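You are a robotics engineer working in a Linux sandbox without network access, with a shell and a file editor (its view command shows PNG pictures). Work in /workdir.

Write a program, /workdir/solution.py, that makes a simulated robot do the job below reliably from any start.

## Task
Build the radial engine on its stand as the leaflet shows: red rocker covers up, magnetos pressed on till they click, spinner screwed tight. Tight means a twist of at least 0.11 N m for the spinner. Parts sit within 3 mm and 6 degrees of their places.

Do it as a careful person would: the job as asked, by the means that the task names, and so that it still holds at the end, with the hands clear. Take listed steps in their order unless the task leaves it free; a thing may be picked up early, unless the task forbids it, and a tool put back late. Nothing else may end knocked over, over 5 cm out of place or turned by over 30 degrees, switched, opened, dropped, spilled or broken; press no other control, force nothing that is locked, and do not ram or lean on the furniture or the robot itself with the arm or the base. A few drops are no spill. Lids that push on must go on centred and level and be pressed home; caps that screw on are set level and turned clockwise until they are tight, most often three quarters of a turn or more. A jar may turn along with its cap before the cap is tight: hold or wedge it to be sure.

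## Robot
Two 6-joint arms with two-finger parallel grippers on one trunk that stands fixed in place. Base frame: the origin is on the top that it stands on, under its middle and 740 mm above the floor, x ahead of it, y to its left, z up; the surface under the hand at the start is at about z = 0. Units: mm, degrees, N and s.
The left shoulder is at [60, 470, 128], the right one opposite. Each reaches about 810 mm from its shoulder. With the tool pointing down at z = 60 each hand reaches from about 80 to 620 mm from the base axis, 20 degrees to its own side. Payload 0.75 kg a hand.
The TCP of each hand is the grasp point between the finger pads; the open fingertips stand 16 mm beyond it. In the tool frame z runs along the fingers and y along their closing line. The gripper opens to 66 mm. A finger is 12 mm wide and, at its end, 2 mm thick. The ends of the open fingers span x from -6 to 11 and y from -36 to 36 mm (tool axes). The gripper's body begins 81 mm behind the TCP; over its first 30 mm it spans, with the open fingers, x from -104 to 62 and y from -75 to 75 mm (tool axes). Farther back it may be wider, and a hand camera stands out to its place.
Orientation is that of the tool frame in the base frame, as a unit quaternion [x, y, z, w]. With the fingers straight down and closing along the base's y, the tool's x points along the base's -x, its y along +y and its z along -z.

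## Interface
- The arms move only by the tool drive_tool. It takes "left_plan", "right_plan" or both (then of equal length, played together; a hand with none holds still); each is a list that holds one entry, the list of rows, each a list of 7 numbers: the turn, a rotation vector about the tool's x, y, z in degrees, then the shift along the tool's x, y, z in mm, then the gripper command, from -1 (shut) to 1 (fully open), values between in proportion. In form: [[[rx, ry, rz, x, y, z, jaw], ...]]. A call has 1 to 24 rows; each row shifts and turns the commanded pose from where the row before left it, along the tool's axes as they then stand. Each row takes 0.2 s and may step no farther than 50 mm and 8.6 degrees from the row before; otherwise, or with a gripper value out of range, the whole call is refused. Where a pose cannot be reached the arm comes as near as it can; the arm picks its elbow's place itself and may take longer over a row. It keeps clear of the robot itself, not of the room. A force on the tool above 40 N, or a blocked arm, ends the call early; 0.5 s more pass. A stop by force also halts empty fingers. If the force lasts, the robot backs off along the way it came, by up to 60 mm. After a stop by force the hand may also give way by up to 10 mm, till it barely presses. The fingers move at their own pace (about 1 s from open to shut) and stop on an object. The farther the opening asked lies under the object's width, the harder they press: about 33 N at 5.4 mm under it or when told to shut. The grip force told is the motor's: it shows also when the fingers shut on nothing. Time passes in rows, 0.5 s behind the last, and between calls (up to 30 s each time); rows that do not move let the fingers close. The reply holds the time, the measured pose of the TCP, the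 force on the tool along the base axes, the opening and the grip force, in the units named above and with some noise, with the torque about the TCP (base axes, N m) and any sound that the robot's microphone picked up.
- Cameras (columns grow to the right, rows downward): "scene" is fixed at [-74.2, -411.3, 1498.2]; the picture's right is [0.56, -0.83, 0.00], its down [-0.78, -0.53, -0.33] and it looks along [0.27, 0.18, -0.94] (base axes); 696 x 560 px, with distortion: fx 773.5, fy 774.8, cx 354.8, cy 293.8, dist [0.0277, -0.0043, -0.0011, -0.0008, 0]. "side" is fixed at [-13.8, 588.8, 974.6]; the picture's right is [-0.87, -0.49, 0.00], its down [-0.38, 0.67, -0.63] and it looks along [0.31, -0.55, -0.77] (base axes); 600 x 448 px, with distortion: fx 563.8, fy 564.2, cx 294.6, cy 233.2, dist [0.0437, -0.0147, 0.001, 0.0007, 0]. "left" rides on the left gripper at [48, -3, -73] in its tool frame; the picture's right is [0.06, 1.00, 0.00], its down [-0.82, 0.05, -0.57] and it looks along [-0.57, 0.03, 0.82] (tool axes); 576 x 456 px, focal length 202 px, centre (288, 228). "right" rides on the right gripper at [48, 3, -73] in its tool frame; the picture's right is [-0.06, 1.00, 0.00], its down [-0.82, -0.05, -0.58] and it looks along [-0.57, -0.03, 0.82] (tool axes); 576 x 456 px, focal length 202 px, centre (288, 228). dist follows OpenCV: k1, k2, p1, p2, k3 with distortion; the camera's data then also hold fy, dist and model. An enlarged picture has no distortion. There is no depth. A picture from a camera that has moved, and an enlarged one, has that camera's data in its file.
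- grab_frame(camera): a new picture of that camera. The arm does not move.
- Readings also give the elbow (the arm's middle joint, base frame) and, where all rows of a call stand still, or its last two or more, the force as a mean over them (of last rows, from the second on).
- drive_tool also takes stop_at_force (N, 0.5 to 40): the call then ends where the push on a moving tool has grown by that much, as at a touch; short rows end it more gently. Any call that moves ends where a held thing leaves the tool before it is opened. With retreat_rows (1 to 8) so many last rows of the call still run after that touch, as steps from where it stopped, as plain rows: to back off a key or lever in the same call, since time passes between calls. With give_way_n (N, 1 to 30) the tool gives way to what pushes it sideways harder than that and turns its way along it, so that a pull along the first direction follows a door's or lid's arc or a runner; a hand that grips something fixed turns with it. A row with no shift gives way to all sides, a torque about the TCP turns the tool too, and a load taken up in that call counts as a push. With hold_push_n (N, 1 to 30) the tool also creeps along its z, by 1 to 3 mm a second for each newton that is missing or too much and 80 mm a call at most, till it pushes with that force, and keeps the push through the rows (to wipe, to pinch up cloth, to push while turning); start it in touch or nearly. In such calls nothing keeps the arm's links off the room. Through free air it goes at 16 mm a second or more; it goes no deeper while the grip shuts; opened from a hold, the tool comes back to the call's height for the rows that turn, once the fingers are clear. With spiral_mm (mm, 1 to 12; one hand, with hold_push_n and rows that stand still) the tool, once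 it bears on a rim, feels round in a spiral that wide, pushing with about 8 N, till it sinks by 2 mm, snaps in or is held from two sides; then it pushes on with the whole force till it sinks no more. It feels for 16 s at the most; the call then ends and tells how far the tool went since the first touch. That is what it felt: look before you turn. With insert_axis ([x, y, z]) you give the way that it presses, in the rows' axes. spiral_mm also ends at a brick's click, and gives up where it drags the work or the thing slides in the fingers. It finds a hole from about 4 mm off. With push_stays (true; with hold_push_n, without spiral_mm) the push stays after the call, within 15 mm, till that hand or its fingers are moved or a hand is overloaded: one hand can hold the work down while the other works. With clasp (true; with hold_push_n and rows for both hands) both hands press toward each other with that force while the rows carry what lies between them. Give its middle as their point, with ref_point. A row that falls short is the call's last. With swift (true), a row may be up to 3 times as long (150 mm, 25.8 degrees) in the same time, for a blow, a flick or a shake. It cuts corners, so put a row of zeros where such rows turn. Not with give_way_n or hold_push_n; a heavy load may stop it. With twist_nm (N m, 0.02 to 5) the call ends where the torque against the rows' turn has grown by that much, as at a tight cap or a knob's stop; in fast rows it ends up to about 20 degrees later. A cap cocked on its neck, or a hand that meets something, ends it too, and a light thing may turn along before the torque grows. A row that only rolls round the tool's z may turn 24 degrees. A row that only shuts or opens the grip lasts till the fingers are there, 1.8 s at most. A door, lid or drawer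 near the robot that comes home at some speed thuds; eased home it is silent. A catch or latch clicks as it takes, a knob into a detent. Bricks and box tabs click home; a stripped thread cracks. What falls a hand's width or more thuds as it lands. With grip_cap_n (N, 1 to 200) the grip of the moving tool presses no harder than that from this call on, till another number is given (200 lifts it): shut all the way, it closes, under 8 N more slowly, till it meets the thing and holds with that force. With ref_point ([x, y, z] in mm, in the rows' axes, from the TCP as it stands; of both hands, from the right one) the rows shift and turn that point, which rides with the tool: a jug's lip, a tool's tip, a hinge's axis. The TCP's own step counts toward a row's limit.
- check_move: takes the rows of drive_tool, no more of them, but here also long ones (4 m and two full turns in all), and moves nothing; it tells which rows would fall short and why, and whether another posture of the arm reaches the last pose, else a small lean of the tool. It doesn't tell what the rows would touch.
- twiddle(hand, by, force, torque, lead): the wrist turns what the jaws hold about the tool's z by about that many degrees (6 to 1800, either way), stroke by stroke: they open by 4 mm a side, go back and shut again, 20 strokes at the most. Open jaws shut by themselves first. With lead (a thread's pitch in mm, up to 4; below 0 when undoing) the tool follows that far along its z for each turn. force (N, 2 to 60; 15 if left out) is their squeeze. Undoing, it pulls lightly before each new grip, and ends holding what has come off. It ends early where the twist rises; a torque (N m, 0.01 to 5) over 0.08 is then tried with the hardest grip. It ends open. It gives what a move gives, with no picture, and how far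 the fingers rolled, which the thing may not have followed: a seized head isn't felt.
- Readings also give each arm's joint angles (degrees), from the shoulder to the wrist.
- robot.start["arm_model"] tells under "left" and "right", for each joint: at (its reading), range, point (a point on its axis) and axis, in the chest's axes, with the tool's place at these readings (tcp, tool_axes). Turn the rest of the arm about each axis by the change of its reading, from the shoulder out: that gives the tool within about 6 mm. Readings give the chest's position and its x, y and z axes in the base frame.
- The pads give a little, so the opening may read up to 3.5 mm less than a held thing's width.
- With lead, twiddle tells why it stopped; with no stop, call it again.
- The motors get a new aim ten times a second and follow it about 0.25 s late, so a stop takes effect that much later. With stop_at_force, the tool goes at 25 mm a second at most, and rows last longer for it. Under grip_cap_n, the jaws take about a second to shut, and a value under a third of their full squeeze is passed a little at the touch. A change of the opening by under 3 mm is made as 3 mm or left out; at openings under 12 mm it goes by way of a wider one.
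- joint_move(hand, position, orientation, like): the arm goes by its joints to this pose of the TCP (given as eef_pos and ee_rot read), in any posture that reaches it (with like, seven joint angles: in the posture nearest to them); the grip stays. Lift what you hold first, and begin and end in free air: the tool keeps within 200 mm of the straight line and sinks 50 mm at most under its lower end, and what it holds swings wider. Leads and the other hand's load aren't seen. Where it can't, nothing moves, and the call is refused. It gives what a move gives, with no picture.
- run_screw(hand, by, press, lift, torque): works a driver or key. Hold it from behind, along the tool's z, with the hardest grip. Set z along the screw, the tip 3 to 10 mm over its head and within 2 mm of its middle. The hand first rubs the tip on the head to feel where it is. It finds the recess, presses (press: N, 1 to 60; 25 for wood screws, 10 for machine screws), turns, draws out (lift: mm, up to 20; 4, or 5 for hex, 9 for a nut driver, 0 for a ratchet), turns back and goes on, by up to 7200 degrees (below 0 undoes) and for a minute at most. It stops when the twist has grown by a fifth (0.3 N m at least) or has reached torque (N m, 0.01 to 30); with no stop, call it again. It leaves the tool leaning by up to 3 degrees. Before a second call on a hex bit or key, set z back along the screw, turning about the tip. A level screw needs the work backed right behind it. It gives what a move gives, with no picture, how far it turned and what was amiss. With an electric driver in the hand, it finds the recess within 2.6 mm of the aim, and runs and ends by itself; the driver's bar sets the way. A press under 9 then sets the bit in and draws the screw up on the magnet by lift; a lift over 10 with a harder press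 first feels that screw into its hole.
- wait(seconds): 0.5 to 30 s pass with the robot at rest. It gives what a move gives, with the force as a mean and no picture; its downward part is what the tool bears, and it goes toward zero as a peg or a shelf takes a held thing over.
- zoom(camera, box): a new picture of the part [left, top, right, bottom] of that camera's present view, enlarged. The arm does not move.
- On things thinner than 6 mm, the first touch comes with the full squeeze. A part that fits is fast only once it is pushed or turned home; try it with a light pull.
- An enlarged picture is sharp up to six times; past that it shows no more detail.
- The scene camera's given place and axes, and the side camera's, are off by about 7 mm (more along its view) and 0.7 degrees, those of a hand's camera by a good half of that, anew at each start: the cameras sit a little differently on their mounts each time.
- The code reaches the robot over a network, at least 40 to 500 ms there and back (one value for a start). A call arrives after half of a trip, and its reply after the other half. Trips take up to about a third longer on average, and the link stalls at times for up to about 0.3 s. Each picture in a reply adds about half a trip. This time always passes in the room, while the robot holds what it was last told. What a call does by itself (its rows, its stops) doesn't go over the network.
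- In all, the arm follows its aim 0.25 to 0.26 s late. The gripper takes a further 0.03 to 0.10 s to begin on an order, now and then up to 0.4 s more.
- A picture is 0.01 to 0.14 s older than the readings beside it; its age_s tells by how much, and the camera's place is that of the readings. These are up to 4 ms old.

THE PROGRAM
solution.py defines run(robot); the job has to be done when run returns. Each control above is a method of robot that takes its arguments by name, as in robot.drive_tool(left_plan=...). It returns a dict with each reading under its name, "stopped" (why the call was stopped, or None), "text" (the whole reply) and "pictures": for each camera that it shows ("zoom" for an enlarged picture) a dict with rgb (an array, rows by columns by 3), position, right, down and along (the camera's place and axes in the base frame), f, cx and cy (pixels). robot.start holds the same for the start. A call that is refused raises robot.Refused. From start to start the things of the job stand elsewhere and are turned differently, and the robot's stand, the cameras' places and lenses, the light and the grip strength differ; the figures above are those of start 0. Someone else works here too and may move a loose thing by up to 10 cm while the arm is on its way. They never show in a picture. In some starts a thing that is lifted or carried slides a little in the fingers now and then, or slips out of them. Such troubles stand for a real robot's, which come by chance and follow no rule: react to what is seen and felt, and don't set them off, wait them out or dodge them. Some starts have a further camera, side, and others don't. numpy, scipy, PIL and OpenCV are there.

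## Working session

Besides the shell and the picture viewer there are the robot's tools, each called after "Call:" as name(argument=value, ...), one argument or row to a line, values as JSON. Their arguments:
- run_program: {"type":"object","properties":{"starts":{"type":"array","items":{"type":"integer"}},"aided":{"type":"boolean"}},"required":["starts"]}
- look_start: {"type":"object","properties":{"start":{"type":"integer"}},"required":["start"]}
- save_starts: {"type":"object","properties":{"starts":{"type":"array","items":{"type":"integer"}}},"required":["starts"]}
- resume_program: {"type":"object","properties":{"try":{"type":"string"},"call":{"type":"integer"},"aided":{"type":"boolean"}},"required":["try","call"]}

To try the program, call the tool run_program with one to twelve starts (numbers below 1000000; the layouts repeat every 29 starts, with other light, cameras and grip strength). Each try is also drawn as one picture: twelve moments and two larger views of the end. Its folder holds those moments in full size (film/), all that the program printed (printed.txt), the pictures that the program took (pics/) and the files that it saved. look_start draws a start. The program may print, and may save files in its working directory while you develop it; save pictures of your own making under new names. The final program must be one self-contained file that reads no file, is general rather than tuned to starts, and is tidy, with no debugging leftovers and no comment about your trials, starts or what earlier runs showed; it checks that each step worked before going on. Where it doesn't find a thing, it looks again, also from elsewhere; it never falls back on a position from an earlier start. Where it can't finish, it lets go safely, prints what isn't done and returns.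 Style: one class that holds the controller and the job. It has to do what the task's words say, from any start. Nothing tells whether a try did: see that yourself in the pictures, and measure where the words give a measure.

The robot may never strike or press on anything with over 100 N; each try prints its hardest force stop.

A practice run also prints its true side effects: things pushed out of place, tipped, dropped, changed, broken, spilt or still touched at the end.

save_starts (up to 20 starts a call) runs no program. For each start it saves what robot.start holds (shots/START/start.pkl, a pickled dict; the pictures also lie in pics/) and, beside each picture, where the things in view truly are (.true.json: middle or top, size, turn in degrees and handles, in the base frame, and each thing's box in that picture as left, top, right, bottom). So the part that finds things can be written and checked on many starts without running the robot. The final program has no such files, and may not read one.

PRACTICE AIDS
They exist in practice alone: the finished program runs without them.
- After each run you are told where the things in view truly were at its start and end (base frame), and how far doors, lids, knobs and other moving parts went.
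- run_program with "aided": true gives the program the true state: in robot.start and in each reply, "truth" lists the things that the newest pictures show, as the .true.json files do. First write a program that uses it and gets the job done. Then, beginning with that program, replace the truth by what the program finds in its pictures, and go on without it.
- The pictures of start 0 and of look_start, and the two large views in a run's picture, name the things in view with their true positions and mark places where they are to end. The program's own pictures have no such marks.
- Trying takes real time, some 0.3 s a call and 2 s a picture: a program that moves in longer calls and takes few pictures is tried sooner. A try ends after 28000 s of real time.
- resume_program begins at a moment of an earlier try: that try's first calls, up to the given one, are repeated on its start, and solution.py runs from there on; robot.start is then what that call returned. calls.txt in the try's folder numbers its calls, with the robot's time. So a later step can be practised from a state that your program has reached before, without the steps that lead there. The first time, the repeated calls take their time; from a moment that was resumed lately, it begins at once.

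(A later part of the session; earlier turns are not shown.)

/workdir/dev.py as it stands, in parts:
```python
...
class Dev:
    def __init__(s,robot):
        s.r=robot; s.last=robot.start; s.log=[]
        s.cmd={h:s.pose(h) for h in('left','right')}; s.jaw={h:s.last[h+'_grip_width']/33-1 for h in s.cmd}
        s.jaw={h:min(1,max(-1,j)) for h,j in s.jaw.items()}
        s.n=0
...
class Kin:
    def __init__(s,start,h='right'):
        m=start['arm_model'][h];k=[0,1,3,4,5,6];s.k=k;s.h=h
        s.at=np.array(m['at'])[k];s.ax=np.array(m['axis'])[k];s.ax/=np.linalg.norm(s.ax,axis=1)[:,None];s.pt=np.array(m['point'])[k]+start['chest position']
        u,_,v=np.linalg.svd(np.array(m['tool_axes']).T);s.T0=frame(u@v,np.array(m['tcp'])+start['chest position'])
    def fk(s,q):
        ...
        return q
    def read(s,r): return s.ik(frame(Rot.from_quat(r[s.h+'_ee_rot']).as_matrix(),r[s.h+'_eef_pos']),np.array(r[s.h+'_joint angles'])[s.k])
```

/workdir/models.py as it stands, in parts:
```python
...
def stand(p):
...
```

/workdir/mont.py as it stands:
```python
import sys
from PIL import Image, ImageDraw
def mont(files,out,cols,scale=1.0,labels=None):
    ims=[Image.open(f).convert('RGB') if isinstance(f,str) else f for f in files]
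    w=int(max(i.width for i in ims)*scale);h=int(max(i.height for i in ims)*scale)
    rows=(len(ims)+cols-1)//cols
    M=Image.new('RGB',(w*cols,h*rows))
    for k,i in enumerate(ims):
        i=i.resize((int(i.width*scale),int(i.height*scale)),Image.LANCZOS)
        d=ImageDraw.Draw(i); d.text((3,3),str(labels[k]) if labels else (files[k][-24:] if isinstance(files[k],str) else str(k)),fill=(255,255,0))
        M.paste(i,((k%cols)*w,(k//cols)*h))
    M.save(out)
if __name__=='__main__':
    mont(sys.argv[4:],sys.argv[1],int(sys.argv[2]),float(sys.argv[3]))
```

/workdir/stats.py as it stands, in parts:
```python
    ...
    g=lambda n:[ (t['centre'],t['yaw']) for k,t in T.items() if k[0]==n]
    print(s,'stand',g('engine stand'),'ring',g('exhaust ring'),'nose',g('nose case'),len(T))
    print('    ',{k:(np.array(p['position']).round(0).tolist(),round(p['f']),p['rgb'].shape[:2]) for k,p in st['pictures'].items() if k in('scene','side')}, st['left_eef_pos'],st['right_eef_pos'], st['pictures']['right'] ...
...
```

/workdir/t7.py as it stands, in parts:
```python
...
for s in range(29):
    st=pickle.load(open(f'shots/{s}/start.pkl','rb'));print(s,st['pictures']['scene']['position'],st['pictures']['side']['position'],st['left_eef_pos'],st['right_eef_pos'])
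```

View /workdir/v/a.png

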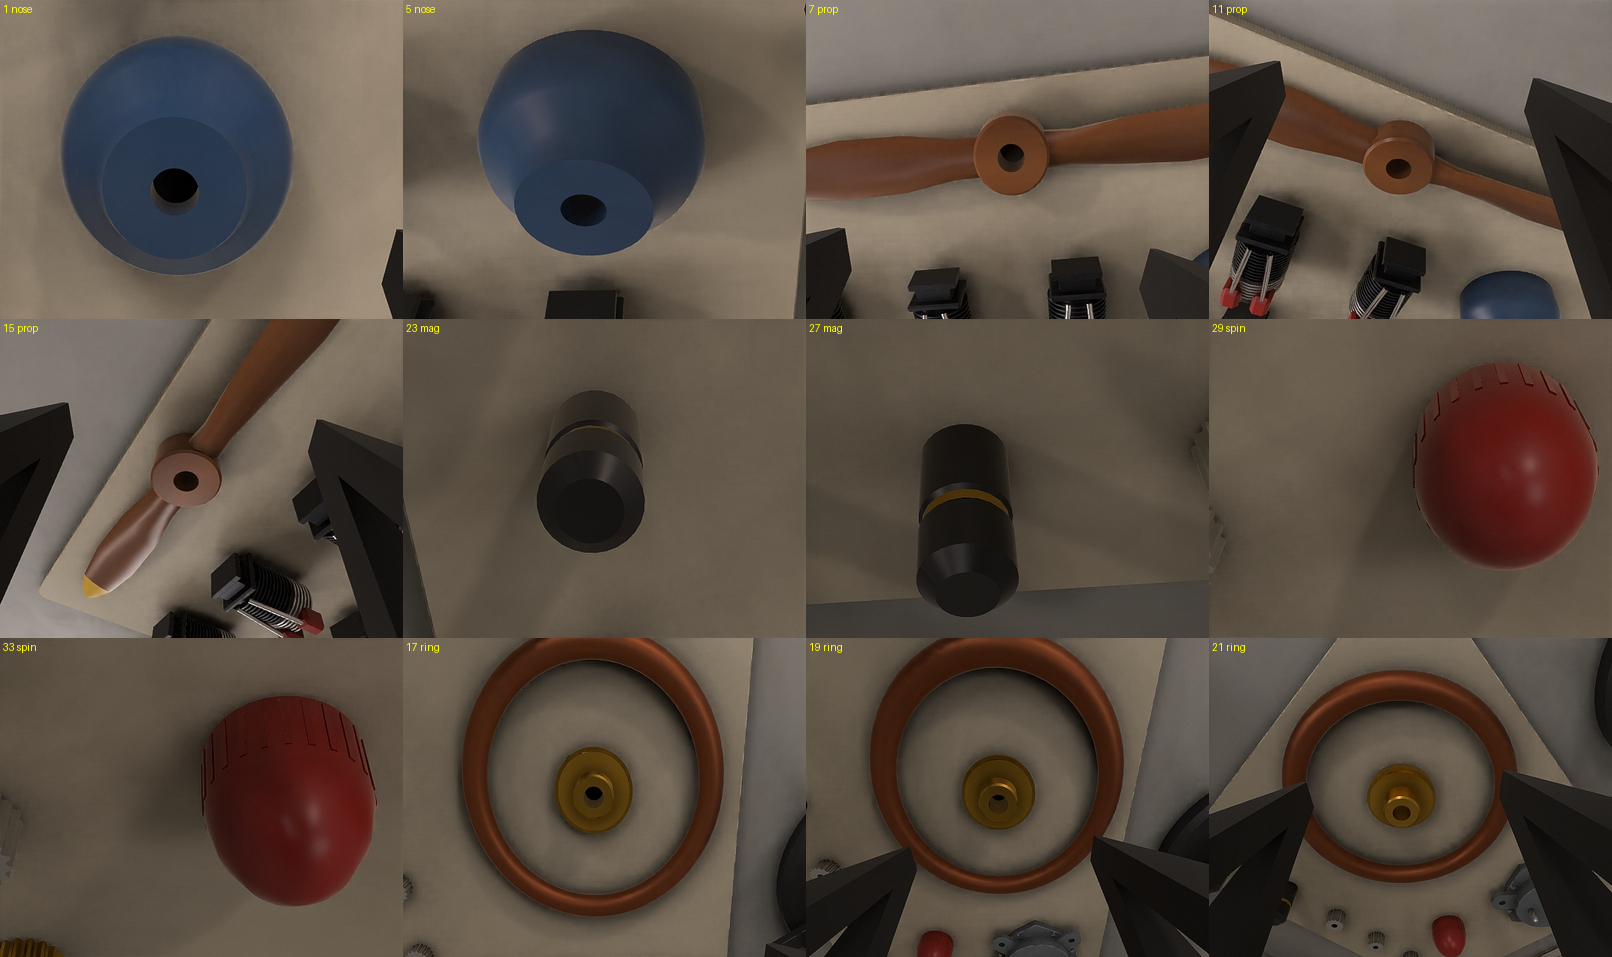

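```bash
mkdir -p /workdir/src; cd /workdir/src; cat > a_geometry.py <<'E'
"""Builds the model radial engine on its stand, in the order of its leaflet.

The parts are found by their colours, then measured by fitting the edges of their shapes to pictures
of the hand cameras. One Kalman filter holds the places of all parts together with the errors of the
arms and of their cameras, so that every picture also calibrates the arm that took it.
Poses are 4 x 4 matrices in mm; angles are in degrees, except in six-number twists (radians).
"""
from types import SimpleNamespace as Record

import cv2
import numpy as np
from scipy.spatial import ConvexHull
from scipy.spatial.transform import Rotation


# ---------------------------------------------------------------- poses

def frame(axes, origin=(0, 0, 0)):
    pose = np.eye(4)
    pose[:3, :3], pose[:3, 3] = axes, origin
    return pose


def shift(x=0.0, y=0.0, z=0.0):
    return frame(np.eye(3), (x, y, z))


def twist(six):
    return frame(cv2.Rodrigues(np.array(six[3:], float))[0], six[:3])


def untwist(pose):
    return np.r_[pose[:3, 3], Rotation.from_matrix(pose[:3, :3]).as_rotvec()]


def turn(axis, degrees):
    six = np.zeros(6)
    six[3 + "xyz".index(axis)] = np.radians(degrees)
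    return twist(six)


def inverse(pose):
    return frame(pose[:3, :3].T, -pose[:3, :3].T @ pose[:3, 3])


def moved(pose, points):
    return np.asarray(points, float) @ pose[:3, :3].T + pose[:3, 3]


def heading(pose):
    return np.degrees(np.arctan2(pose[1, 0], pose[0, 0]))


def lean(pose):
    return np.degrees(np.arccos(np.clip(pose[2, 2], -1, 1)))


def wrapped(degrees, period=360.0):
    return (degrees + period / 2) % period - period / 2


def squared_up(axes):
    u, _, v = np.linalg.svd(np.array(axes, float).T)
    return u @ v


def spread(across, along, tilt, spin):
    """Covariance of a twist from standard deviations in mm and degrees."""
    return np.diag(np.r_[across, across, along, np.radians([tilt, tilt, spin])] ** 2)

E
cat > b_shapes.py <<'E'

# ---------------------------------------------------------------- shapes
# A shape is a list of convex solids, each (corners, tone). Solids of different tone show an edge
# where they meet. PLAIN solids hide what lies behind them, but their own edges are not used.

PLAIN, BORE = -1, 9
SEVENTH = 360 / 7
NOTCHES = [90 + k * SEVENTH for k in range(7)]
DOWELS = [-90 - SEVENTH, -90 + SEVENTH]
PINS = [90, 210, 330]
DOWEL_RADIUS, PIN_RADIUS = 39.0, 17.8
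SHAFT_TOP, DOWEL_TOP, WALL_TOP, MAT_TOP = 150.0, 93.0, 70.0, 8.0


def lathe(profile, x=0.0, sides=32):
    angles = np.arange(sides) * 2 * np.pi / sides
    return np.array([[x + r * np.cos(a), r * np.sin(a), z] for r, z in profile for a in angles])


def block(xs, ys, zs):
    return np.array([[x, y, z] for x in xs for y in ys for z in zs], float)


def spun(corners, degrees):
    return moved(turn("z", degrees), corners)


def bore(radius, top, x=0.0):
    return lathe([(radius, top - 0.5), (radius, top + 0.02)], x)


def toothed(root, tip, teeth, height):
    tooth = np.vstack([block([root - 0.2], [-1.05, 1.05], [0, height]), block([tip], [-0.42, 0.42], [0, height])])
    return [(lathe([(root, 0), (root, height)]), 0)] + [(spun(tooth, k * 360 / teeth), 0) for k in range(teeth)]


def stand_solids():
    half = np.tan(np.pi / 7)
    solids = [(lathe([(62, 0), (62, 12.2), (58, 16.2)], sides=64), 0), (lathe([(24, 16.2), (24, 40.6)]), PLAIN),
              (np.vstack([spun(block([38], [38 * half], [40.6, 46]), a) for a in NOTCHES]), 1),
              (lathe([(4.97, 46), (4.97, 136)]), 2), (lathe([(4.9, 136), (4.9, 148), (4.1, SHAFT_TOP)]), PLAIN),
              (lathe([(4.1, 149), (4.1, SHAFT_TOP)]), 3)]
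    for a in NOTCHES:
        sill = [[x, side * x * half, z] for x in (33, 38) for side in (-1, 1) for z in (46, 54)]
        solids.append((spun(sill, a), 1))
        for side in (-1, 1):
            cheek = [[x, side * y, z] for x in (33, 38)
                     for y, z in ((8.25, 54), (x * half, 54), (x * half, WALL_TOP), (9.75, WALL_TOP), (8.25, 68.3))]
            solids.append((spun(cheek, a), 1))
    for a in DOWELS:
        solids.append((spun(lathe([(2.55, WALL_TOP), (2.55, 90.6), (1.2, DOWEL_TOP)], DOWEL_RADIUS, 16), a), 3))
    for a in (45, 135, 225, 315):
        solids.append((spun(block([22, 77.8], [-4.6, 4.6], [25.6, 34.2]), a), 0))
        for back, face, brow in ((54, 58.3, 56.3), (77.8, 73.6, 75.6)):
            lug = [[x, y, z] for y in (-4.6, 4.6)
                   for x, z in ((back, 34.2), (face, 34.2), (face, 41.1), (brow, 43.9), (back, 43.9))]
            solids.append((spun(lug, a), 0))
    return solids


def ring_solids():
    section = lathe([(7, 0)], 66, 16)[:, [0, 2, 1]] + [0, 0, 7]
    return [(np.vstack([spun(section, a), spun(section, a + 7.5)]), 0) for a in np.arange(0, 360, 7.5)]


def drum_solids():
    return [(lathe([(22, 0.5), (22, 7), (20, 9)], sides=48), 0), (lathe([(11, 9), (11, 22), (10, 23)]), 0),
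            (bore(5.35, 23), BORE)]


def cylinder_solids():
    """Its x runs from the foot to the head along the barrel, and is the radius on the engine less 58 mm."""
    def barrel(profile):
        return lathe(profile, sides=24)[:, [2, 0, 1]]

    solids = [(block([29.8, 32.7], [-10.9, 10.9], [-7.6, 7.6]), 0), (block([32.7, 38.4], [-8, 8], [-7.5, 7.5]), 0),
              (block([38.4, 41.4], [-11.7, 11.7], [-11.5, 11.5]), 0), (barrel([(13.5, 41.4), (13.5, 65.6)]), PLAIN),
              (barrel([(14, 65.6), (14, 78), (7, 84.4)]), PLAIN)]
    rocker = np.vstack([block([72.6, 88.8], [5, 10.1], [7.6, 14.5]), block([74.6, 86.8], [3, 12.1], [7.6, 14.5]),
                        block([74.6, 86.8], [5, 10.1], [5.6, 16.5])])
    rod = np.vstack([barrel([(1.3, 41.4)]) + [0, 4.3, 13.3], barrel([(1.3, 73)]) + [0, 7.6, 14.5]])
    for side in (-1, 1):
        solids += [(rocker * [1, side, 1], 1), (rod * [1, side, 1], PLAIN)]
    return [(corners + [-58, 0, 14], tone) for corners, tone in solids]


def cover_solids():
    plate = np.vstack([spun(block([37.3], [37.3 * np.tan(np.pi / 7)], [3.7, 7.6]), a) for a in NOTCHES])
    ear = np.vstack([lathe([(9.1, 7.6), (9.1, 11.4)], DOWEL_RADIUS, 12), block([22], [-9.1, 9.1], [7.6, 11.4])])
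    solids = [(plate, 0), (lathe([(29, 7.6), (29, 18)], sides=48), 0), (bore(5.3, 18), BORE)]
    for a in PINS:
        solids.append((spun(lathe([(2.55, 18), (2.55, 28.2), (1.2, 30.3)], PIN_RADIUS, 16), a), 1))
    for a in DOWELS:
        solids += [(spun(ear, a), 0), (spun(bore(2.75, 11.4, DOWEL_RADIUS), a), BORE)]
    return solids + [(spun(lathe([(1.77, 7.6), (1.77, 9.4)], 34, 6), a), 1) for a in NOTCHES]


def magneto_solids():
    return [(lathe([(8, 0), (8, 17)]), 0), (lathe([(7, 17), (7, 20.5)]), PLAIN),
            (lathe([(8, 20.5), (8, 31), (5, 34)]), 0)]


def planet_solids():
    return toothed(7.0, 8.05, 16, 12) + [(bore(2.7, 12), BORE)]


def sun_solids():
    return toothed(8.4, 9.45, 18, 12) + [(lathe([(8.1, 12), (8.1, 22)]), 0), (bore(5.33, 22), BORE)]


def nose_solids():
    return [(lathe([(29, 0), (29, 12), (26.6, 18.6), (16, 32.3)], sides=48), 0), (bore(5.33, 32.3), BORE)]


def propeller_solids():
    blade = np.vstack([block([14], [-5, 5], [3, 13]), block([55], [-12, 12], [2, 14]), block([110], [-3, 3], [6, 10])])
    return [(lathe([(15, 0), (15, 15), (14, 16)]), 0), (bore(5.35, 16), BORE), (blade, PLAIN), (spun(blade, 180), PLAIN)]


def spinner_solids():
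    return [(lathe([(15, 0), (15, 12.7), (14.25, 16.9), (12.55, 22.2), (9.8, 27), (5.65, 31.2), (3.3, 33.7)]), 0)]


def finger_solids(side):
    """One finger in the tool's axes, with its tip's inner face at y = 0."""
    def bar(outline):
        return np.array([[x, side * y, z] for x, z in outline for y in ((16 - z) * 0.103, 2.3 + (16 - z) * 0.398)])

    base = np.vstack([bar([(-18.9, -32), (18.5, -32)]), block([-20, 30], [5 * side, 30 * side], [-44, -58])])
    return [(bar([(-1.05, 16), (8.8, 16), (12.5, -2.3), (-7.85, -2.3)]), 0),
            (bar([(2.7, -2.3), (12.5, -2.3), (18.5, -32), (8.5, -32)]), 0),
            (bar([(2.7, -2.3), (-7.85, -2.3), (-18.9, -32), (-10.6, -32)]), 0), (base, PLAIN)]


def make_shape(solids, pitch=0.5):
    """The faces of each solid, and points along its edges with the normals of the two faces that meet there."""
    faces, edges = [], []
    for index, (corners, tone) in enumerate(solids):
        hull = ConvexHull(corners)
        faces.append(hull.equations[np.unique(hull.equations.round(4), axis=0, return_index=True)[1]])
        for face, (corner, neighbours) in enumerate(zip(hull.simplices, hull.neighbors)):
            for k, other in enumerate(neighbours):
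                first, second = hull.equations[face, :3], hull.equations[other, :3]
                if tone != PLAIN and other > face and first @ second < 0.99995:
                    edges.append(np.r_[corners[corner[k - 1]], corners[corner[k - 2]], first, second, index])
    edges = np.array(edges)
    lengths = np.linalg.norm(edges[:, 3:6] - edges[:, :3], axis=1)
    counts = np.maximum(1, np.round(lengths / pitch)).astype(int)
    share = np.concatenate([(np.arange(n) + 0.5) / n for n in counts])[:, None]
    edges, lengths = np.repeat(edges, counts, axis=0), np.repeat(lengths, counts)[:, None]
    centres = np.array([(corners.min(0) + corners.max(0)) / 2 for corners, _ in solids])
    points = edges[:, :3] * (1 - share) + edges[:, 3:6] * share
    return Record(solids=solids, faces=faces, centres=centres, corners=np.vstack([corners for corners, _ in solids]),
                  radii=np.array([np.linalg.norm(s[0] - c, axis=1).max() for s, c in zip(solids, centres)]),
                  points=points, ways=(edges[:, 3:6] - edges[:, :3]) / lengths, first=edges[:, 6:9],
                  second=edges[:, 9:12], owner=edges[:, 12].astype(int), middle=(points.min(0) + points.max(0)) / 2,
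                  sharp=(edges[:, 6:9] * edges[:, 9:12]).sum(1) < np.cos(np.radians(28)))

E
cat > c_vision.py <<'E'

# ---------------------------------------------------------------- fitting a shape to a picture
# "bodies" is a list of (shape, pose in the camera's axes).

def project(picture, points):
    return points[..., :2] / points[..., 2:] * picture["f"] + [picture["cx"] - 0.5, picture["cy"] - 0.5]


def rays_through(picture, pixels):
    rays = np.c_[(pixels - [picture["cx"] - 0.5, picture["cy"] - 0.5]) / picture["f"], np.ones(len(pixels))]
    return rays / np.linalg.norm(rays, axis=1)[:, None]


def cast(bodies, rays):
    """What each ray meets first: its distance, the normal and tone there, and the indices of body and solid."""
    hit = Record(far=np.full(len(rays), 1e6), normal=np.zeros((len(rays), 3)), label=np.full((len(rays), 3), -9))
    for body, (shape, pose) in enumerate(bodies):
        eye, local = inverse(pose)[:3, 3], rays @ pose[:3, :3]
        towards = shape.centres - eye
        reach = towards @ local.T
        near = ((towards ** 2).sum(1) - shape.radii ** 2)[:, None] < reach * np.abs(reach)
        near[(towards ** 2).sum(1) < shape.radii ** 2] = True
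        for solid in np.nonzero(near.any(1))[0]:
            which, faces = np.nonzero(near[solid])[0], shape.faces[solid]
            slope = local[which] @ faces[:, :3].T + 1e-12
            crossing = -(faces[:, :3] @ eye + faces[:, 3]) / slope
            entries = np.where(slope < 0, crossing, -1e9)
            entry, leave = entries.max(1), np.where(slope > 0, crossing, 1e9).min(1)
            met = (entry < leave) & (entry > 0) & (entry < hit.far[which])
            hit.far[which[met]] = entry[met]
            hit.normal[which[met]] = faces[entries[met].argmax(1), :3] @ pose[:3, :3].T
            hit.label[which[met]] = shape.solids[solid][1], body, solid
    return hit


def projected_edges(picture, shape, pose, which):
    """Pixels and unit normals of some edge points, and how far a unit step along each edge goes in the picture."""
    points = moved(pose, shape.points[which])
    pixels = project(picture, points)
    along = (project(picture, points + 0.01 * shape.ways[which] @ pose[:3, :3].T) - pixels) * 100
    size = np.linalg.norm(along, axis=1) + 1e-9
    return pixels, along[:, ::-1] * [-1, 1] / size[:, None], size * points[:, 2] / picture["f"]


def visible_edges(picture, bodies, pitch=4):
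    """Indices of the first body's edge points that should show as edges, about one in each pitch of pixels."""
    shape, pose = bodies[0]
    view = inverse(pose)[:3, 3] - shape.points
    first, second = (view * shape.first).sum(1) > 0, (view * shape.second).sum(1) > 0
    which = np.nonzero(((first != second) | (shape.sharp & first)) & (moved(pose, shape.points)[:, 2] > 20))[0]
    pixels, normals, size = projected_edges(picture, shape, pose, which)
    inside = (pixels > 4).all(1) & (pixels < np.array(picture["rgb"].shape[1::-1]) - 5).all(1) & (size > 0.2)
    which, pixels, normals = which[inside], pixels[inside], normals[inside]
    hit = cast(bodies, rays_through(picture, np.vstack([pixels + 1.2 * normals, pixels - 1.2 * normals])))
    far, normal, label = (a.reshape(2, len(which), *a.shape[1:]) for a in (hit.far, hit.normal, hit.label))
    distance = np.linalg.norm(view[which], axis=1)
    slack = 0.5 + 7 * distance / picture["f"]
    differ = (label[0, :, 0] != label[1, :, 0]) | ((normal[0] * normal[1]).sum(1) < 0.9) | (np.ptp(far, axis=0) > 3 * slack)
    own = (label[..., 1] == 0) & (label[..., 2] == shape.owner[which])
    shows = differ & own.any(0) & (own | (far > distance - slack)).all(0)
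    cells = np.c_[pixels // pitch, np.round(np.arctan2(normals[:, 1], normals[:, 0]) % np.pi / 0.8)]
    return which[shows][np.unique(cells[shows], axis=0, return_index=True)[1]]


def edge_maps(picture):
    """The smoothed logarithm of a picture, its grain, and at half size a map of edges for each of 8 directions."""
    if "edges" not in picture:
        image = cv2.GaussianBlur(np.log(picture["rgb"].astype(np.float32) + 25), (0, 0), 1.0)
        small = cv2.resize(image, None, fx=0.5, fy=0.5, interpolation=cv2.INTER_AREA)
        gx, gy = cv2.Sobel(small, cv2.CV_32F, 1, 0) / 16, cv2.Sobel(small, cv2.CV_32F, 0, 1) / 16
        grain = max(0.006, 3 * float(np.median(np.sqrt((gx * gx + gy * gy).sum(2)))))
        power = np.array([np.linalg.norm(gx * np.cos(a) + gy * np.sin(a), axis=2) for a in np.arange(8) * np.pi / 8])
        crosswise = np.roll(power, 4, axis=0)
        directed = ((power - crosswise) / (power + crosswise + 2 * grain)).astype(np.float32)
        picture["edges"] = Record(image=image, grain=grain, directed=directed)
    return picture["edges"]


def edge_candidates(picture, pixels, normals, reach):
    """Offsets and weights of the four strongest edges along each normal."""
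    maps, steps = edge_maps(picture), np.arange(-reach - 2, reach + 3)
    lines, profile = pixels[:, None] + steps[None, :, None] * normals[:, None], 0
    for aside in range(-2, 3):
        at = (lines + aside * (normals[:, ::-1] * [1, -1])[:, None]).astype(np.float32)
        profile = profile + cv2.remap(maps.image, at[..., 0], at[..., 1], cv2.INTER_LINEAR, borderMode=cv2.BORDER_REPLICATE)
    slope = np.linalg.norm(profile[:, 2:] - profile[:, :-2], axis=2) / 10
    peaks = np.where((slope[:, 1:-1] >= slope[:, :-2]) & (slope[:, 1:-1] > slope[:, 2:]), slope[:, 1:-1], 0)
    best, rows = np.argsort(-peaks, axis=1)[:, :4], np.arange(len(pixels))[:, None]
    before, top, after = slope[rows, best], slope[rows, best + 1], slope[rows, best + 2]
    offsets = best - reach + np.clip((before - after) / (2 * (before - 2 * top + after) - 1e-9), -0.5, 0.5)
    strength = peaks[rows, best]
    return offsets, strength ** 2 / (strength ** 2 + (1.5 * maps.grain) ** 2) * np.sqrt(np.minimum(strength, 0.1) / 0.03)


def pixel_gains(picture, shape, pose, which, directions):
    """How far edge points move along these directions of the picture for each component of the body's twist."""
    points = moved(pose, shape.points[which])
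    gains = np.c_[directions, -(directions * points[:, :2]).sum(1) / points[:, 2]] * picture["f"] / points[:, 2:]
    gains = gains @ pose[:3, :3]
    return np.c_[gains, np.cross(shape.points[which], gains)]


def direction_bins(normals):
    return np.round(np.arctan2(normals[:, 1], normals[:, 0]) * 8 / np.pi).astype(int) % 8


def match_score(picture, shape, pose, which):
    pixels, normals, _ = projected_edges(picture, shape, pose, which)
    directed = edge_maps(picture).directed
    x, y = np.round((pixels - 0.5) / 2).astype(int).clip(0, np.array(directed.shape[:0:-1]) - 1).T
    return float(directed[direction_bins(normals), y, x].mean())


def coarse_guesses(picture, shape, pose, which, prior, count=3):
    """Twists worth refining: poses drawn from the prior, each slid over the picture to where it matches best."""
    rng = np.random.default_rng(0)
    which = rng.permutation(which)[:160]
    gains = np.vstack([pixel_gains(picture, shape, pose, which, np.tile(way, (len(which), 1))) for way in np.eye(2)])
    centre_gain = gains.reshape(2, -1, 6).mean(1)
    centre_spread = centre_gain @ prior @ centre_gain.T + np.eye(2)
    reach = int(np.clip(1.6 * np.sqrt(centre_spread.diagonal().max()), 3, 90))
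    pad = 2 * reach + 2
    directed = np.pad([cv2.GaussianBlur(m, (0, 0), 1.0) for m in edge_maps(picture).directed], ((0, 0), (pad, pad), (pad, pad)))
    slides = 2.0 * np.stack(np.meshgrid(*[np.arange(-reach, reach + 1)] * 2), -1)
    slide_cost = 0.004 * ((slides @ np.linalg.inv(centre_spread)) * slides).sum(2)
    recentre = prior @ centre_gain.T @ np.linalg.inv(centre_spread)
    root, weight = np.linalg.cholesky(prior), np.linalg.inv(prior)
    found, around = [], np.zeros(6)
    for scale, draws in ((0.0, 1), (1.2, 70), (0.6, 35), (0.3, 25)):
        for _ in range(draws):
            step = scale * root @ rng.standard_normal(6)
            guess = around + step - recentre @ centre_gain @ step
            pixels, normals, _ = projected_edges(picture, shape, pose @ twist(guess), which)
            corner = np.round((pixels - centre_gain @ guess - 0.5) / 2).astype(int) + pad - reach
            corner = corner.clip(0, np.array(directed.shape[:0:-1]) - 2 * reach - 1)
            total = sum(directed[k, y:y + 2 * reach + 1, x:x + 2 * reach + 1] for k, (x, y) in zip(direction_bins(normals), corner))
            total = total / len(which) - slide_cost
            best = np.unravel_index(total.argmax(), total.shape)
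            guess = guess + recentre @ (slides[best] - centre_gain @ guess)
            found.append((total[best] + slide_cost[best] - 0.004 * guess @ weight @ guess, guess))
        found.sort(key=lambda entry: -entry[0])
        around = found[0][1]
    guesses = []
    for _, guess in found:
        if len(guesses) < count and all(np.std(gains @ (guess - other)) > 3 or np.abs(centre_gain @ (guess - other)).max() > 6
                                        for other in guesses):
            guesses.append(guess)
    return guesses


def refine(picture, shape, pose, which, prior, guess, widths):
    """Draws the edges onto the picture's. Returns the twist and the information that the picture holds on it."""
    weight = np.linalg.inv(prior)
    for width in widths:
        now = pose @ twist(guess)
        pixels, normals, _ = projected_edges(picture, shape, now, which)
        offsets, strengths = edge_candidates(picture, pixels, normals, int(2.5 * width + 3))
        gains, step = pixel_gains(picture, shape, now, which, normals), np.zeros(6)
        for _ in range(5):
            votes = strengths * np.exp(-0.5 * ((offsets - (gains @ step)[:, None]) / width) ** 2)
            total = votes.sum(1)
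            trust = total / (total + 0.15) / width ** 2 / max(3, len(which) / 150)
            information = gains.T @ (gains * trust[:, None])
            pull = gains.T @ (trust * (votes * offsets).sum(1) / (total + 1e-12))
            step = np.linalg.solve(information + weight, pull - weight @ guess)
        alone = guess + np.linalg.solve(information + 1e-4 * weight, pull - 1e-4 * weight @ guess)
        guess = untwist(twist(guess) @ twist(step))
    return Record(twist=guess, alone=alone, information=information + 1e-4 * weight)


def fit_shape(picture, bodies, prior):
    """Fits the first body, whose twist has the covariance prior. None if too little of it is in view."""
    (shape, pose), best = bodies[0], None
    which = visible_edges(picture, bodies)
    if len(which) < 25:
        return None
    for guess in coarse_guesses(picture, shape, pose, which, prior):
        fit = refine(picture, shape, pose, which, prior, guess, (4, 3, 2))
        fit.merit = match_score(picture, shape, pose @ twist(fit.twist), which) - 0.004 * fit.twist @ np.linalg.solve(prior, fit.twist)
        if best is None or fit.merit > best.merit:
            best = fit
    which = visible_edges(picture, [(shape, pose @ twist(best.twist))] + bodies[1:])
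    if len(which) < 25:
        return None
    fit = refine(picture, shape, pose, which, prior, best.twist, (2, 1.5, 1, 1))
    fit.score, fit.count = match_score(picture, shape, pose @ twist(fit.twist), which), len(which)
    return fit

E
```

```text
(no output)
```

```bash
cd /workdir/src; python3 - <<'E'
s=open('c_vision.py').read()
s=s.replace('''    """Draws the edges onto the picture's. Returns the twist and the information that the picture holds on it."""''','''    """Draws the edges onto the picture's. Returns the twist, and what the picture alone would add to it, how surely."""''')
s=s.replace('''        alone = guess + np.linalg.solve(information + 1e-4 * weight, pull - 1e-4 * weight @ guess)
        guess = untwist(twist(guess) @ twist(step))
    return Record(twist=guess, alone=alone, information=information + 1e-4 * weight)''','''        guess = untwist(twist(guess) @ twist(step))
    doubt = np.linalg.inv(information + 1e-4 * weight)
    return Record(twist=guess, rest=doubt @ (pull - information @ step), doubt=doubt)''')
open('c_vision.py','w').write(s)
E
cat > e_core.py <<'E'

# ---------------------------------------------------------------- the robot and the job

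JOINTS = [0, 1, 3, 4, 5, 6]
FRICTION = np.array([0.15, 0.45, 0.45, 0.12, 0.25, 0.15])
DOWN = turn("y", 180)
OFFSETS, SAG, MOUNT, WANDER = (slice(k, k + 6) for k in (0, 6, 12, 18))
WANDER_SPREAD = spread(0.35, 0.35, 0.1, 0.1)


class EngineBuilder:
    def __init__(self, robot):
        self.robot, self.reply = robot, robot.start
        self.state, self.doubt = np.zeros(0), np.zeros((0, 0))
        self.shapes = {kind: make_shape(entry.solids()) for kind, entry in KINDS.items()}
        self.finger_shapes = [make_shape(finger_solids(side)) for side in (-1, 1)]
        self.open_hand = make_shape([(corners + [0, 33 * side, 0], tone)
                                     for side in (-1, 1) for corners, tone in finger_solids(side)])
        self.right, self.left = self.make_arm("right"), self.make_arm("left")
        self.parts = []
        self.stand = None

    # ------------------------------------------------------------ kinematics

    def make_arm(self, name):
        model, chest = self.reply["arm_model"][name], np.array(self.reply["chest position"])
        side = 1 if name == "right" else -1
        across, along = np.array([-0.0603 * side, 0.9982, 0]), np.array([-0.5735, -0.0347 * side, 0.8184])
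        axes = np.array(model["axis"])[JOINTS]
        arm = Record(name=name, side=side, zero=np.array(model["at"])[JOINTS], limits=np.array(model["range"])[JOINTS],
                     axes=axes / np.linalg.norm(axes, axis=1)[:, None], pivots=np.array(model["point"])[JOINTS] + chest,
                     tool=frame(squared_up(model["tool_axes"]), model["tcp"] + chest),
                     mount=frame(squared_up([across, np.cross(along, across), along]), (47.8, 2.9 * side, -72.3)),
                     windup={1: FRICTION.copy(), -1: -FRICTION}, opening=66.0, held=None)
        arm.slots = self.new_slots(np.diag(np.r_[[0.7, 1.2, 1.5, 2, 2, 2], [0, 0.8, 0.8, 1, 1, 0], 2.5, 2.5, 4,
                                                 np.radians([0.35] * 3), np.sqrt(WANDER_SPREAD.diagonal())]) ** 2)
        self.read_joints(arm)
        arm.aim, arm.aim_joints, arm.last_look = self.forward(arm, arm.joints)[0], arm.joints, arm.joints
        return arm

    def forward(self, arm, joints):
        """The tool's pose as it would read at these joint angles, and its Jacobian for each degree."""
        pose, axes, pivots = np.eye(4), np.empty((6, 3)), np.empty((6, 3))
        for k in range(6):
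            axes[k], pivots[k] = pose[:3, :3] @ arm.axes[k], moved(pose, arm.pivots[k])
            rotation = cv2.Rodrigues(arm.axes[k] * np.radians(joints[k] - arm.zero[k]))[0]
            pose = pose @ frame(rotation, arm.pivots[k] - rotation @ arm.pivots[k])
        pose = pose @ arm.tool
        return pose, np.radians(np.c_[np.cross(axes, pose[:3, 3] - pivots), axes].T)

    def solve(self, arm, goal, joints, pose_at=None):
        """The joint angles near these that bring the tool to goal, or None."""
        for _ in range(25):
            pose, jacobian = self.forward(arm, joints)
            if pose_at:
                pose = pose_at(arm, joints)
            miss = np.r_[goal[:3, 3] - pose[:3, 3], Rotation.from_matrix(goal[:3, :3] @ pose[:3, :3].T).as_rotvec()]
            step = np.linalg.lstsq(jacobian, miss, rcond=None)[0]
            joints = joints + step * min(1, 20 / (np.abs(step).max() + 1e-9))
            if np.abs(step).max() < 0.003:
                return joints
        return None

    def read_joints(self, arm):
        pose = frame(Rotation.from_quat(self.reply[arm.name + "_ee_rot"]).as_matrix(), self.reply[arm.name + "_eef_pos"])
        told = np.array(self.reply[arm.name + "_joint angles"])[JOINTS]
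        solved = self.solve(arm, pose, told)
        arm.joints = told if solved is None else solved

    def posture(self, arm, goal):
        """Joint angles, elbow up, that truly bring the tool to goal; None if there are none within the limits."""
        wrist = moved(goal, [0, 0, -200]) - arm.pivots[1]
        if np.linalg.norm(wrist) > 597:
            return None
        waist = np.degrees(np.arctan2(wrist[1], wrist[0]))
        seed = np.array([waist, 15, 85, 0, 80, wrapped(waist - heading(goal) + 180)])
        joints = self.solve(arm, goal, seed, self.tool_pose)
        if joints is None:
            return None
        joints[5] = wrapped(joints[5])
        return joints if ((joints > arm.limits[:, 0] + 2) & (joints < arm.limits[:, 1] - 2)).all() else None

    # ------------------------------------------------------------ the filter

    def new_slots(self, covariance):
        slots = len(self.state) + np.arange(len(covariance))
        self.state = np.r_[self.state, np.zeros(len(covariance))]
        self.doubt = np.pad(self.doubt, (0, len(covariance)))
        self.doubt[np.ix_(slots, slots)] = covariance
        return slots

    def tool_pose(self, arm, joints=None, state=None):
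        """Where the tool truly is: the joints have offsets, sag under their load and wander a little."""
        joints = arm.joints if joints is None else joints
        errors = (self.state if state is None else state)[arm.slots]
        load = np.degrees(self.forward(arm, joints)[1][2]) / 500
        return self.forward(arm, joints + errors[OFFSETS] + errors[SAG] * load)[0] @ twist(errors[WANDER])

    def camera_pose(self, arm, state=None):
        state = self.state if state is None else state
        return self.tool_pose(arm, state=state) @ arm.mount @ twist(state[arm.slots][MOUNT])

    def own_pose(self, part, state=None):
        """A part's pose in the axes of what bears it: the room, a tool or the stand."""
        return part.anchor @ twist((self.state if state is None else state)[part.slots])

    def pose(self, part, state=None):
        own = self.own_pose(part, state)
        if part.bearer is None:
            return own
        return (self.pose(part.bearer, state) if part.bearer is self.stand else self.tool_pose(part.bearer, state=state)) @ own

    def new_part(self, kind, pose, covariance):
        part = Record(kind=kind, traits=KINDS[kind], shape=self.shapes[kind], slots=self.new_slots(covariance), bearer=None, anchor=pose)
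        self.parts.append(part)
        return part

    def put(self, part, bearer, pose, covariance):
        """Forgets what was known of a part's place, and starts anew from this."""
        part.bearer, part.anchor = bearer, pose
        self.state[part.slots] = self.doubt[part.slots] = self.doubt[:, part.slots] = 0
        self.doubt[np.ix_(part.slots, part.slots)] = covariance

    def loosen(self, part, covariance):
        self.doubt[np.ix_(part.slots, part.slots)] += covariance

    def let_wander(self, arm):
        kept = np.exp(-np.abs(arm.joints - arm.last_look).sum() / 25)
        slots, arm.last_look = arm.slots[WANDER], arm.joints
        self.state[slots] *= kept
        self.doubt[slots] *= kept
        self.doubt[:, slots] *= kept
        self.doubt[np.ix_(slots, slots)] += (1 - kept ** 2) * WANDER_SPREAD

    def sensitivity(self, seen_at, slots, state):
        """How the twist of the pose seen_at(state) changes with these slots of the state."""
        back, gains = inverse(seen_at(state)), np.zeros((6, len(state)))
        for slot in slots:
            nudged = state.copy()
            nudged[slot] += 1e-4
            gains[:, slot] = untwist(back @ seen_at(nudged)) * 1e4
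        return gains

    def absorb(self, seen_at, slots, seen, rest, noise):
        """The iterated Kalman update for one fitted pose."""
        state = self.state
        for _ in range(3):
            gains = self.sensitivity(seen_at, slots, state)
            surprise = rest - untwist(inverse(seen) @ seen_at(state)) + gains @ (state - self.state)
            gain = self.doubt @ gains.T @ np.linalg.inv(gains @ self.doubt @ gains.T + noise)
            state = self.state + gain @ surprise
        doubt = self.doubt - gain @ gains @ self.doubt
        self.state, self.doubt = state, (doubt + doubt.T) / 2

    # ------------------------------------------------------------ looking with a hand's camera

    def zoom_on(self, arm, points):
        """An enlarged picture of the hand's camera that holds these points of the room."""
        whole = self.robot.start["pictures"][arm.name]
        size = np.array(whole["rgb"].shape[1::-1])
        local = moved(inverse(self.camera_pose(arm)), points)
        pixels = project(whole, local[local[:, 2] > 20]).clip(0, size)
        low, high = pixels.min(0), pixels.max(0)
        half = size / 2 * np.clip(((high - low) / size).max(), 1 / 6, 1)
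        centre = np.clip((low + high) / 2, half, size - half)
        box = [int(round(v)) for v in np.r_[centre - half, centre + half]]
        return dict(self.robot.zoom(camera=arm.name, box=box)["pictures"]["zoom"])

    def bodies(self, arm, first):
        view = inverse(self.camera_pose(arm))
        tool, half = view @ self.tool_pose(arm), self.reply[arm.name + "_grip_width"] / 2
        fingers = [(shape, tool @ shift(y=side * half)) for shape, side in zip(self.finger_shapes, (-1, 1))]
        return [(part.shape, view @ self.pose(part)) for part in [first] + [p for p in self.parts if p is not first]] + fingers

    def measure(self, arm, part, picture):
        """Fits a part to a picture and, if it matches, takes that into the filter."""
        def seen_at(state):
            return inverse(self.camera_pose(arm, state)) @ self.pose(part, state)

        slots = np.r_[arm.slots, part.slots, self.stand.slots if part.bearer is self.stand else []].astype(int)
        expected = seen_at(self.state)
        ray = (inverse(expected)[:3, 3] - part.shape.middle) * part.traits.size_doubt
        floor = spread(0.08, 0.08, 0.06, 0.06)
        floor[:3, :3] += np.outer(ray, ray)
        gains = self.sensitivity(seen_at, slots, self.state)
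        fit = fit_shape(picture, self.bodies(arm, part), gains @ self.doubt @ gains.T + floor)
        if fit is None or fit.score < part.traits.least_score:
            return False
        self.absorb(seen_at, slots, expected @ twist(fit.twist), fit.rest, fit.doubt + floor)
        return True

    def look(self, arm, parts, margin=4.0):
        """Measures these parts in one picture. Tells for each whether it was there."""
        self.let_wander(arm)
        points = np.vstack([moved(self.pose(part), part.shape.points[::8]) for part in parts])
        picture = self.zoom_on(arm, np.vstack([points + margin * way for way in block([-1, 1], [-1, 1], [0])]))
        return [self.measure(arm, part, picture) for part in parts]

    def calibrate_camera(self, arm):
        """Finds how the camera sits on the hand, from the open fingers."""
        def seen_at(state):
            return inverse(arm.mount @ twist(state[arm.slots][MOUNT]))

        tips = moved(self.tool_pose(arm), block([-20, 30], [-55, 55], [-10, 25]))
        picture, slots = self.zoom_on(arm, tips), arm.slots[MOUNT]
        gains = self.sensitivity(seen_at, slots, self.state)
        fit = fit_shape(picture, [(self.open_hand, seen_at(self.state))], gains @ self.doubt @ gains.T)
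        if fit and fit.score > 0.3:
            self.absorb(seen_at, slots, seen_at(self.state) @ twist(fit.twist), fit.rest, fit.doubt + spread(0.3, 0.3, 0.2, 0.2))

    # ------------------------------------------------------------ moving

    def take_reply(self, reply):
        self.reply = reply
        for arm in (self.right, self.left):
            self.read_joints(arm)
        return not reply["stopped"]

    def drive(self, arm, poses, **options):
        """Plays these commanded poses, one a row. False if the call was stopped."""
        rows = []
        for pose in poses:
            step = untwist(inverse(arm.aim) @ pose)
            rows.append([float(v) for v in np.r_[np.degrees(step[3:]), step[:3], arm.opening / 33 - 1]])
            arm.aim = pose
        for first in range(0, len(rows), 24):
            if not self.take_reply(self.robot.drive_tool(**{arm.name + "_plan": [rows[first:first + 24]]}, **options)):
                self.reset_aim(arm)
                return False
        return True

    def reset_aim(self, arm):
        arm.aim, arm.aim_joints = self.forward(arm, arm.joints)[0], arm.joints

    def rows_to(self, arm, start, end, pace):
        """Commanded poses from one set of joint angles to another: straight for the TCP, turning as the joints do."""
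        first, last = self.forward(arm, start)[0], self.forward(arm, end)[0]
        way = last[:3, 3] - first[:3, 3]
        samples = [self.forward(arm, start + (end - start) * share)[0] for share in np.linspace(0, 1, 9)]
        steps = np.degrees([untwist(inverse(a) @ b)[3:] for a, b in zip(samples, samples[1:])])
        count = int(np.ceil(max(np.linalg.norm(way) / pace, np.linalg.norm(steps, axis=1).max() * 8 / 7.5, 1)))
        return [frame(self.forward(arm, start + (end - start) * share)[0][:3, :3], first[:3, 3] + way * share)
                for share in np.arange(1, count + 1) / count]

    def move(self, arm, goals, pace=30.0, **options):
        """Moves the tool through these true poses, leading each joint by what its friction holds back."""
        poses, joints, aimed = [], arm.joints, arm.aim_joints
        for goal in goals:
            near = np.abs(untwist(inverse(self.tool_pose(arm, joints)) @ goal) / [60, 60, 60, 0.2, 0.2, 0.2]).max() < 1
            target = self.solve(arm, goal, joints, self.tool_pose) if near else self.posture(arm, goal)
            if target is None:
                raise Stuck("a pose is out of reach")
            ways = np.sign(target - joints) * (np.abs(target - joints) > 0.035)
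            middle = (arm.windup[1] + arm.windup[-1]) / 2
            lead = np.where(ways > 0, arm.windup[1], np.where(ways < 0, arm.windup[-1], middle))
            poses += self.rows_to(arm, aimed, target + lead, pace)
            joints, aimed = target, target + lead
        arm.aim_joints = aimed
        return self.drive(arm, poses, **options), ways, joints

    def go(self, arm, *goals, pace=30.0):
        """A move through free air."""
        done, ways, target = self.move(arm, goals, pace)
        if not done:
            raise Bump(self.reply["stopped"])
        short = np.clip(target - arm.joints, -0.6, 0.6) * (ways != 0)
        for way in (1, -1):
            arm.windup[way] = arm.windup[way] + short * np.where(ways == way, 0.6, 0.35)

    def miss(self, arm, goal, point=(0, 0, 0)):
        """How far a point that rides with the tool is from where goal would have it: across, in height, and the turn."""
        pose = self.tool_pose(arm)
        offset = moved(pose, point) - moved(goal, point)
        return np.hypot(*offset[:2]), offset[2], np.degrees(np.linalg.norm(untwist(inverse(goal) @ pose)[3:]))

    def settle(self, arm, goal, within, point=(0, 0, 0), tries=8):
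        """Nudges the tool till the point is within so many mm of its place."""
        for _ in range(tries):
            across, height, angle = self.miss(arm, goal, point)
            if across < within and abs(height) < max(1.0, within) and angle < max(0.5, within):
                return True
            self.go(arm, goal, pace=10)
        return False

    def set_jaws(self, arm, opening):
        arm.opening = float(np.clip(opening, 0, 66))
        self.drive(arm, [arm.aim])
E
cat > d_kinds.py <<'E'

class Stuck(Exception):
    pass


class Bump(Stuck):
    pass


KINDS = {k: Record(solids=f, size_doubt=d, least_score=0.2) for k, f, d in (
    ("stand", stand_solids, 0.001), ("ring", ring_solids, 0.002), ("drum", drum_solids, 0.003), ("cylinder", cylinder_solids, 0.003),
    ("cover", cover_solids, 0.002), ("magneto", magneto_solids, 0.004), ("planet", planet_solids, 0.004), ("sun", sun_solids, 0.004),
    ("nose", nose_solids, 0.003), ("propeller", propeller_solids, 0.004), ("spinner", spinner_solids, 0.005))}
E
cd /workdir; cat > mk.sh <<'E'
#!/bin/bash
cd /workdir; cat src/[a-z]_*.py > engine.py
E
chmod +x mk.sh; ./mk.sh
cat > harness.py <<'E'
"""Development wrapper: logs every fit, draws overlays."""
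import sys,pickle,time,json,os
sys.path.insert(0,'/workdir')
import numpy as np,cv2
import engine as E
from engine import *
np.set_printoptions(precision=2,suppress=True,linewidth=220)
def d6(x): return np.r_[x[:3],np.degrees(x[3:])]
def overlay(pic,bodies,gain=1.6):
    im=np.clip(255*(pic['rgb']/255.)**(1/gain),0,255).astype(np.uint8).copy()
    w=visible_edges(pic,bodies,3);u=projected_edges(pic,*bodies[0],w)[0]
    for x,y in np.round(u).astype(int): im[y,x]=(0,255,0)
    return im
NAMES={'engine stand':'stand','exhaust ring':'ring','cam drum':'drum','engine cylinder':'cylinder','front crankcase':'cover','planet gear':'planet','sun gear':'sun','nose case':'nose'}
def truth_parts(things):
    out=[]
    for t in things:
        k=NAMES.get(t['name'])
        if not k: continue
        T=shift(t['centre'][0],t['centre'][1],t['foot_top_z'][0])@turn('z',t['yaw'])
        if k=='cover': T=T@shift(y=2)
        if k=='cylinder': T=T@shift(x=-1)
        out.append((k,T))
        if k=='ring': out+=[('magneto',T@shift(128,0)),('magneto',T@shift(128,-48)),('spinner',T@shift(73,130))]
        if k=='nose': out.append(('propeller',T@shift(-72,-100)@turn('z',90)))
    return out
class Logged(EngineBuilder):
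    def __init__(s,robot):
        s.n=0;s.t0=time.time();os.makedirs('fits',exist_ok=True);s.ctx=None
        real=E.fit_shape
        def spy(pic,bodies,prior):
            t=time.process_time();fit=real(pic,bodies,prior);arm,part=s.ctx or (None,None);kind=part.kind if part else 'hand'
            where='' if part is None or part.bearer is None else 'fitted' if part.bearer is s.stand else 'held'
            names={id(v):k for k,v in s.shapes.items()};names.update({id(s.finger_shapes[0]):'f0',id(s.finger_shapes[1]):'f1',id(s.open_hand):'hand'})
            ok,jpg=cv2.imencode('.png',pic['rgb'])
            rec=dict(pic={k:v for k,v in pic.items() if k in('f','cx','cy')},png=jpg,bodies=[(names[id(a)],b) for a,b in bodies],prior=prior,fit=fit and vars(fit),kind=kind,where=where,
                     arm=arm and arm.name,joints=arm and arm.joints,camera=arm and s.camera_pose(arm),index=part and [p is part for p in s.parts].index(True),t=s.reply['t'])
            pickle.dump(rec,open(f'fits/{s.n:03d}.pkl','wb'))
            if fit: print(f'  [{s.n}] t={s.reply["t"]} {kind} {where} score {fit.score:.2f} n{fit.count} tw',d6(fit.twist),'sd',d6(np.sqrt(prior.diagonal())).round(1),f'{time.process_time()-t:.1f}s')
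            else: print(f'  [{s.n}] {kind} {where} not in view')
            s.n+=1;return fit
        E.fit_shape=spy
        super().__init__(robot)
    def measure(s,arm,part,pic):
        s.ctx=arm,part;r=super().measure(arm,part,pic);s.ctx=None;return r
    def from_truth(s):
        for k,T in truth_parts(s.robot.start['truth']):
            p=s.new_part(k,T,spread(4,.3,.2,3 if k in('stand','cylinder','cover','propeller') else 7 if k in('planet','sun') else .01))
            if k=='stand': s.stand=p
    def of(s,k): return [p for p in s.parts if p.kind==k]
_shapes={}
def load(path):
    if not _shapes:
        _shapes.update({k:make_shape(v.solids()) for k,v in KINDS.items()});_shapes.update(f0=make_shape(finger_solids(-1)),f1=make_shape(finger_solids(1)),hand=make_shape([(c+[0,33*s,0],t) for s in(-1,1) for c,t in finger_solids(s)]))
    r=pickle.load(open(path,'rb'));r['pic']['rgb']=cv2.imdecode(r['png'],1);r['B']=[(_shapes[k],T) for k,T in r['bodies']];return r
E
cat > sf.py <<'E'
"""python3 sf.py RUN "[idx]" cols scale : overlays of logged fits"""
import sys,glob
from harness import *
from PIL import Image
from mont import mont
run=sorted(glob.glob(f'/workdir/runs/{sys.argv[1]}*'))[0];idx=list(eval(sys.argv[2]));ims=[];lab=[]
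for i in idx:
    r=load(f'{run}/fits/{i:03d}.pkl');B=r['B']
    if r['fit']: B[0]=(B[0][0],B[0][1]@twist(r['fit']['twist']))
    ims.append(Image.fromarray(overlay(r['pic'],B)));lab.append(f"{i} {r['kind']} {r['where']} {r['fit'] and round(r['fit']['score'],2)}")
mont(ims,'/workdir/v/a.png',int(sys.argv[3]),float(sys.argv[4]) if len(sys.argv)>4 else 1,lab)
E
cat > solution.py <<'E'
import sys; sys.path.insert(0,'/workdir')
from harness import *
def run(robot):
    b=Logged(robot);b.from_truth();R=b.right;L=b.left
    print([p.kind for p in b.parts])
    b.calibrate_camera(R);print(d6(b.state[R.slots][MOUNT]))
    b.go(L,shift(300,380,260)@DOWN)
    S=lambda:b.pose(b.stand)[:3,3]
    for yaw,tilt,h in((0,0,190),(70,0,180),(-50,15,175),(150,-15,180),(30,0,175)):
        b.go(R,shift(*S())@shift(z=h)@turn('z',yaw)@turn('y',-tilt)@DOWN);b.look(R,[b.stand],15)
        print(b.state[R.slots][:12],d6(b.state[R.slots][MOUNT]),d6(untwist(b.pose(b.stand))))
    rng=np.random.default_rng(0)
    for k in range(12):
        g=shift(*S())@shift(*rng.uniform(-2,2,2),175-k*.5)@turn('z',30)@DOWN;out=[]
        for i in range(8):
            b.go(R,g,pace=10);m=b.miss(R,g);out.append(f'{m[0]:.1f}/{m[1]:.1f}')
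            if m[0]<.3 and abs(m[1])<1: break
        print(out,R.windup[1],R.windup[-1])
    b.look(R,[b.stand])
    # is the stand fixed?
    b.set_jaws(R,10);top=shift(*S())@shift(0,-25,152)@DOWN
    b.go(R,shift(z=25)@top,top)
    for y in (10,14,18,22,26):
        b.move(R,[shift(y=y)@top],3);print(y,b.tool_pose(R)[:3,3]-S(),b.reply['right_ft_force'],b.reply['stopped'])
    b.move(R,[top],5);b.go(R,shift(z=30)@top);b.set_jaws(R,66);b.look(R,[b.stand])
    print(time.time()-b.t0)
E
```

```text
(no output)
```

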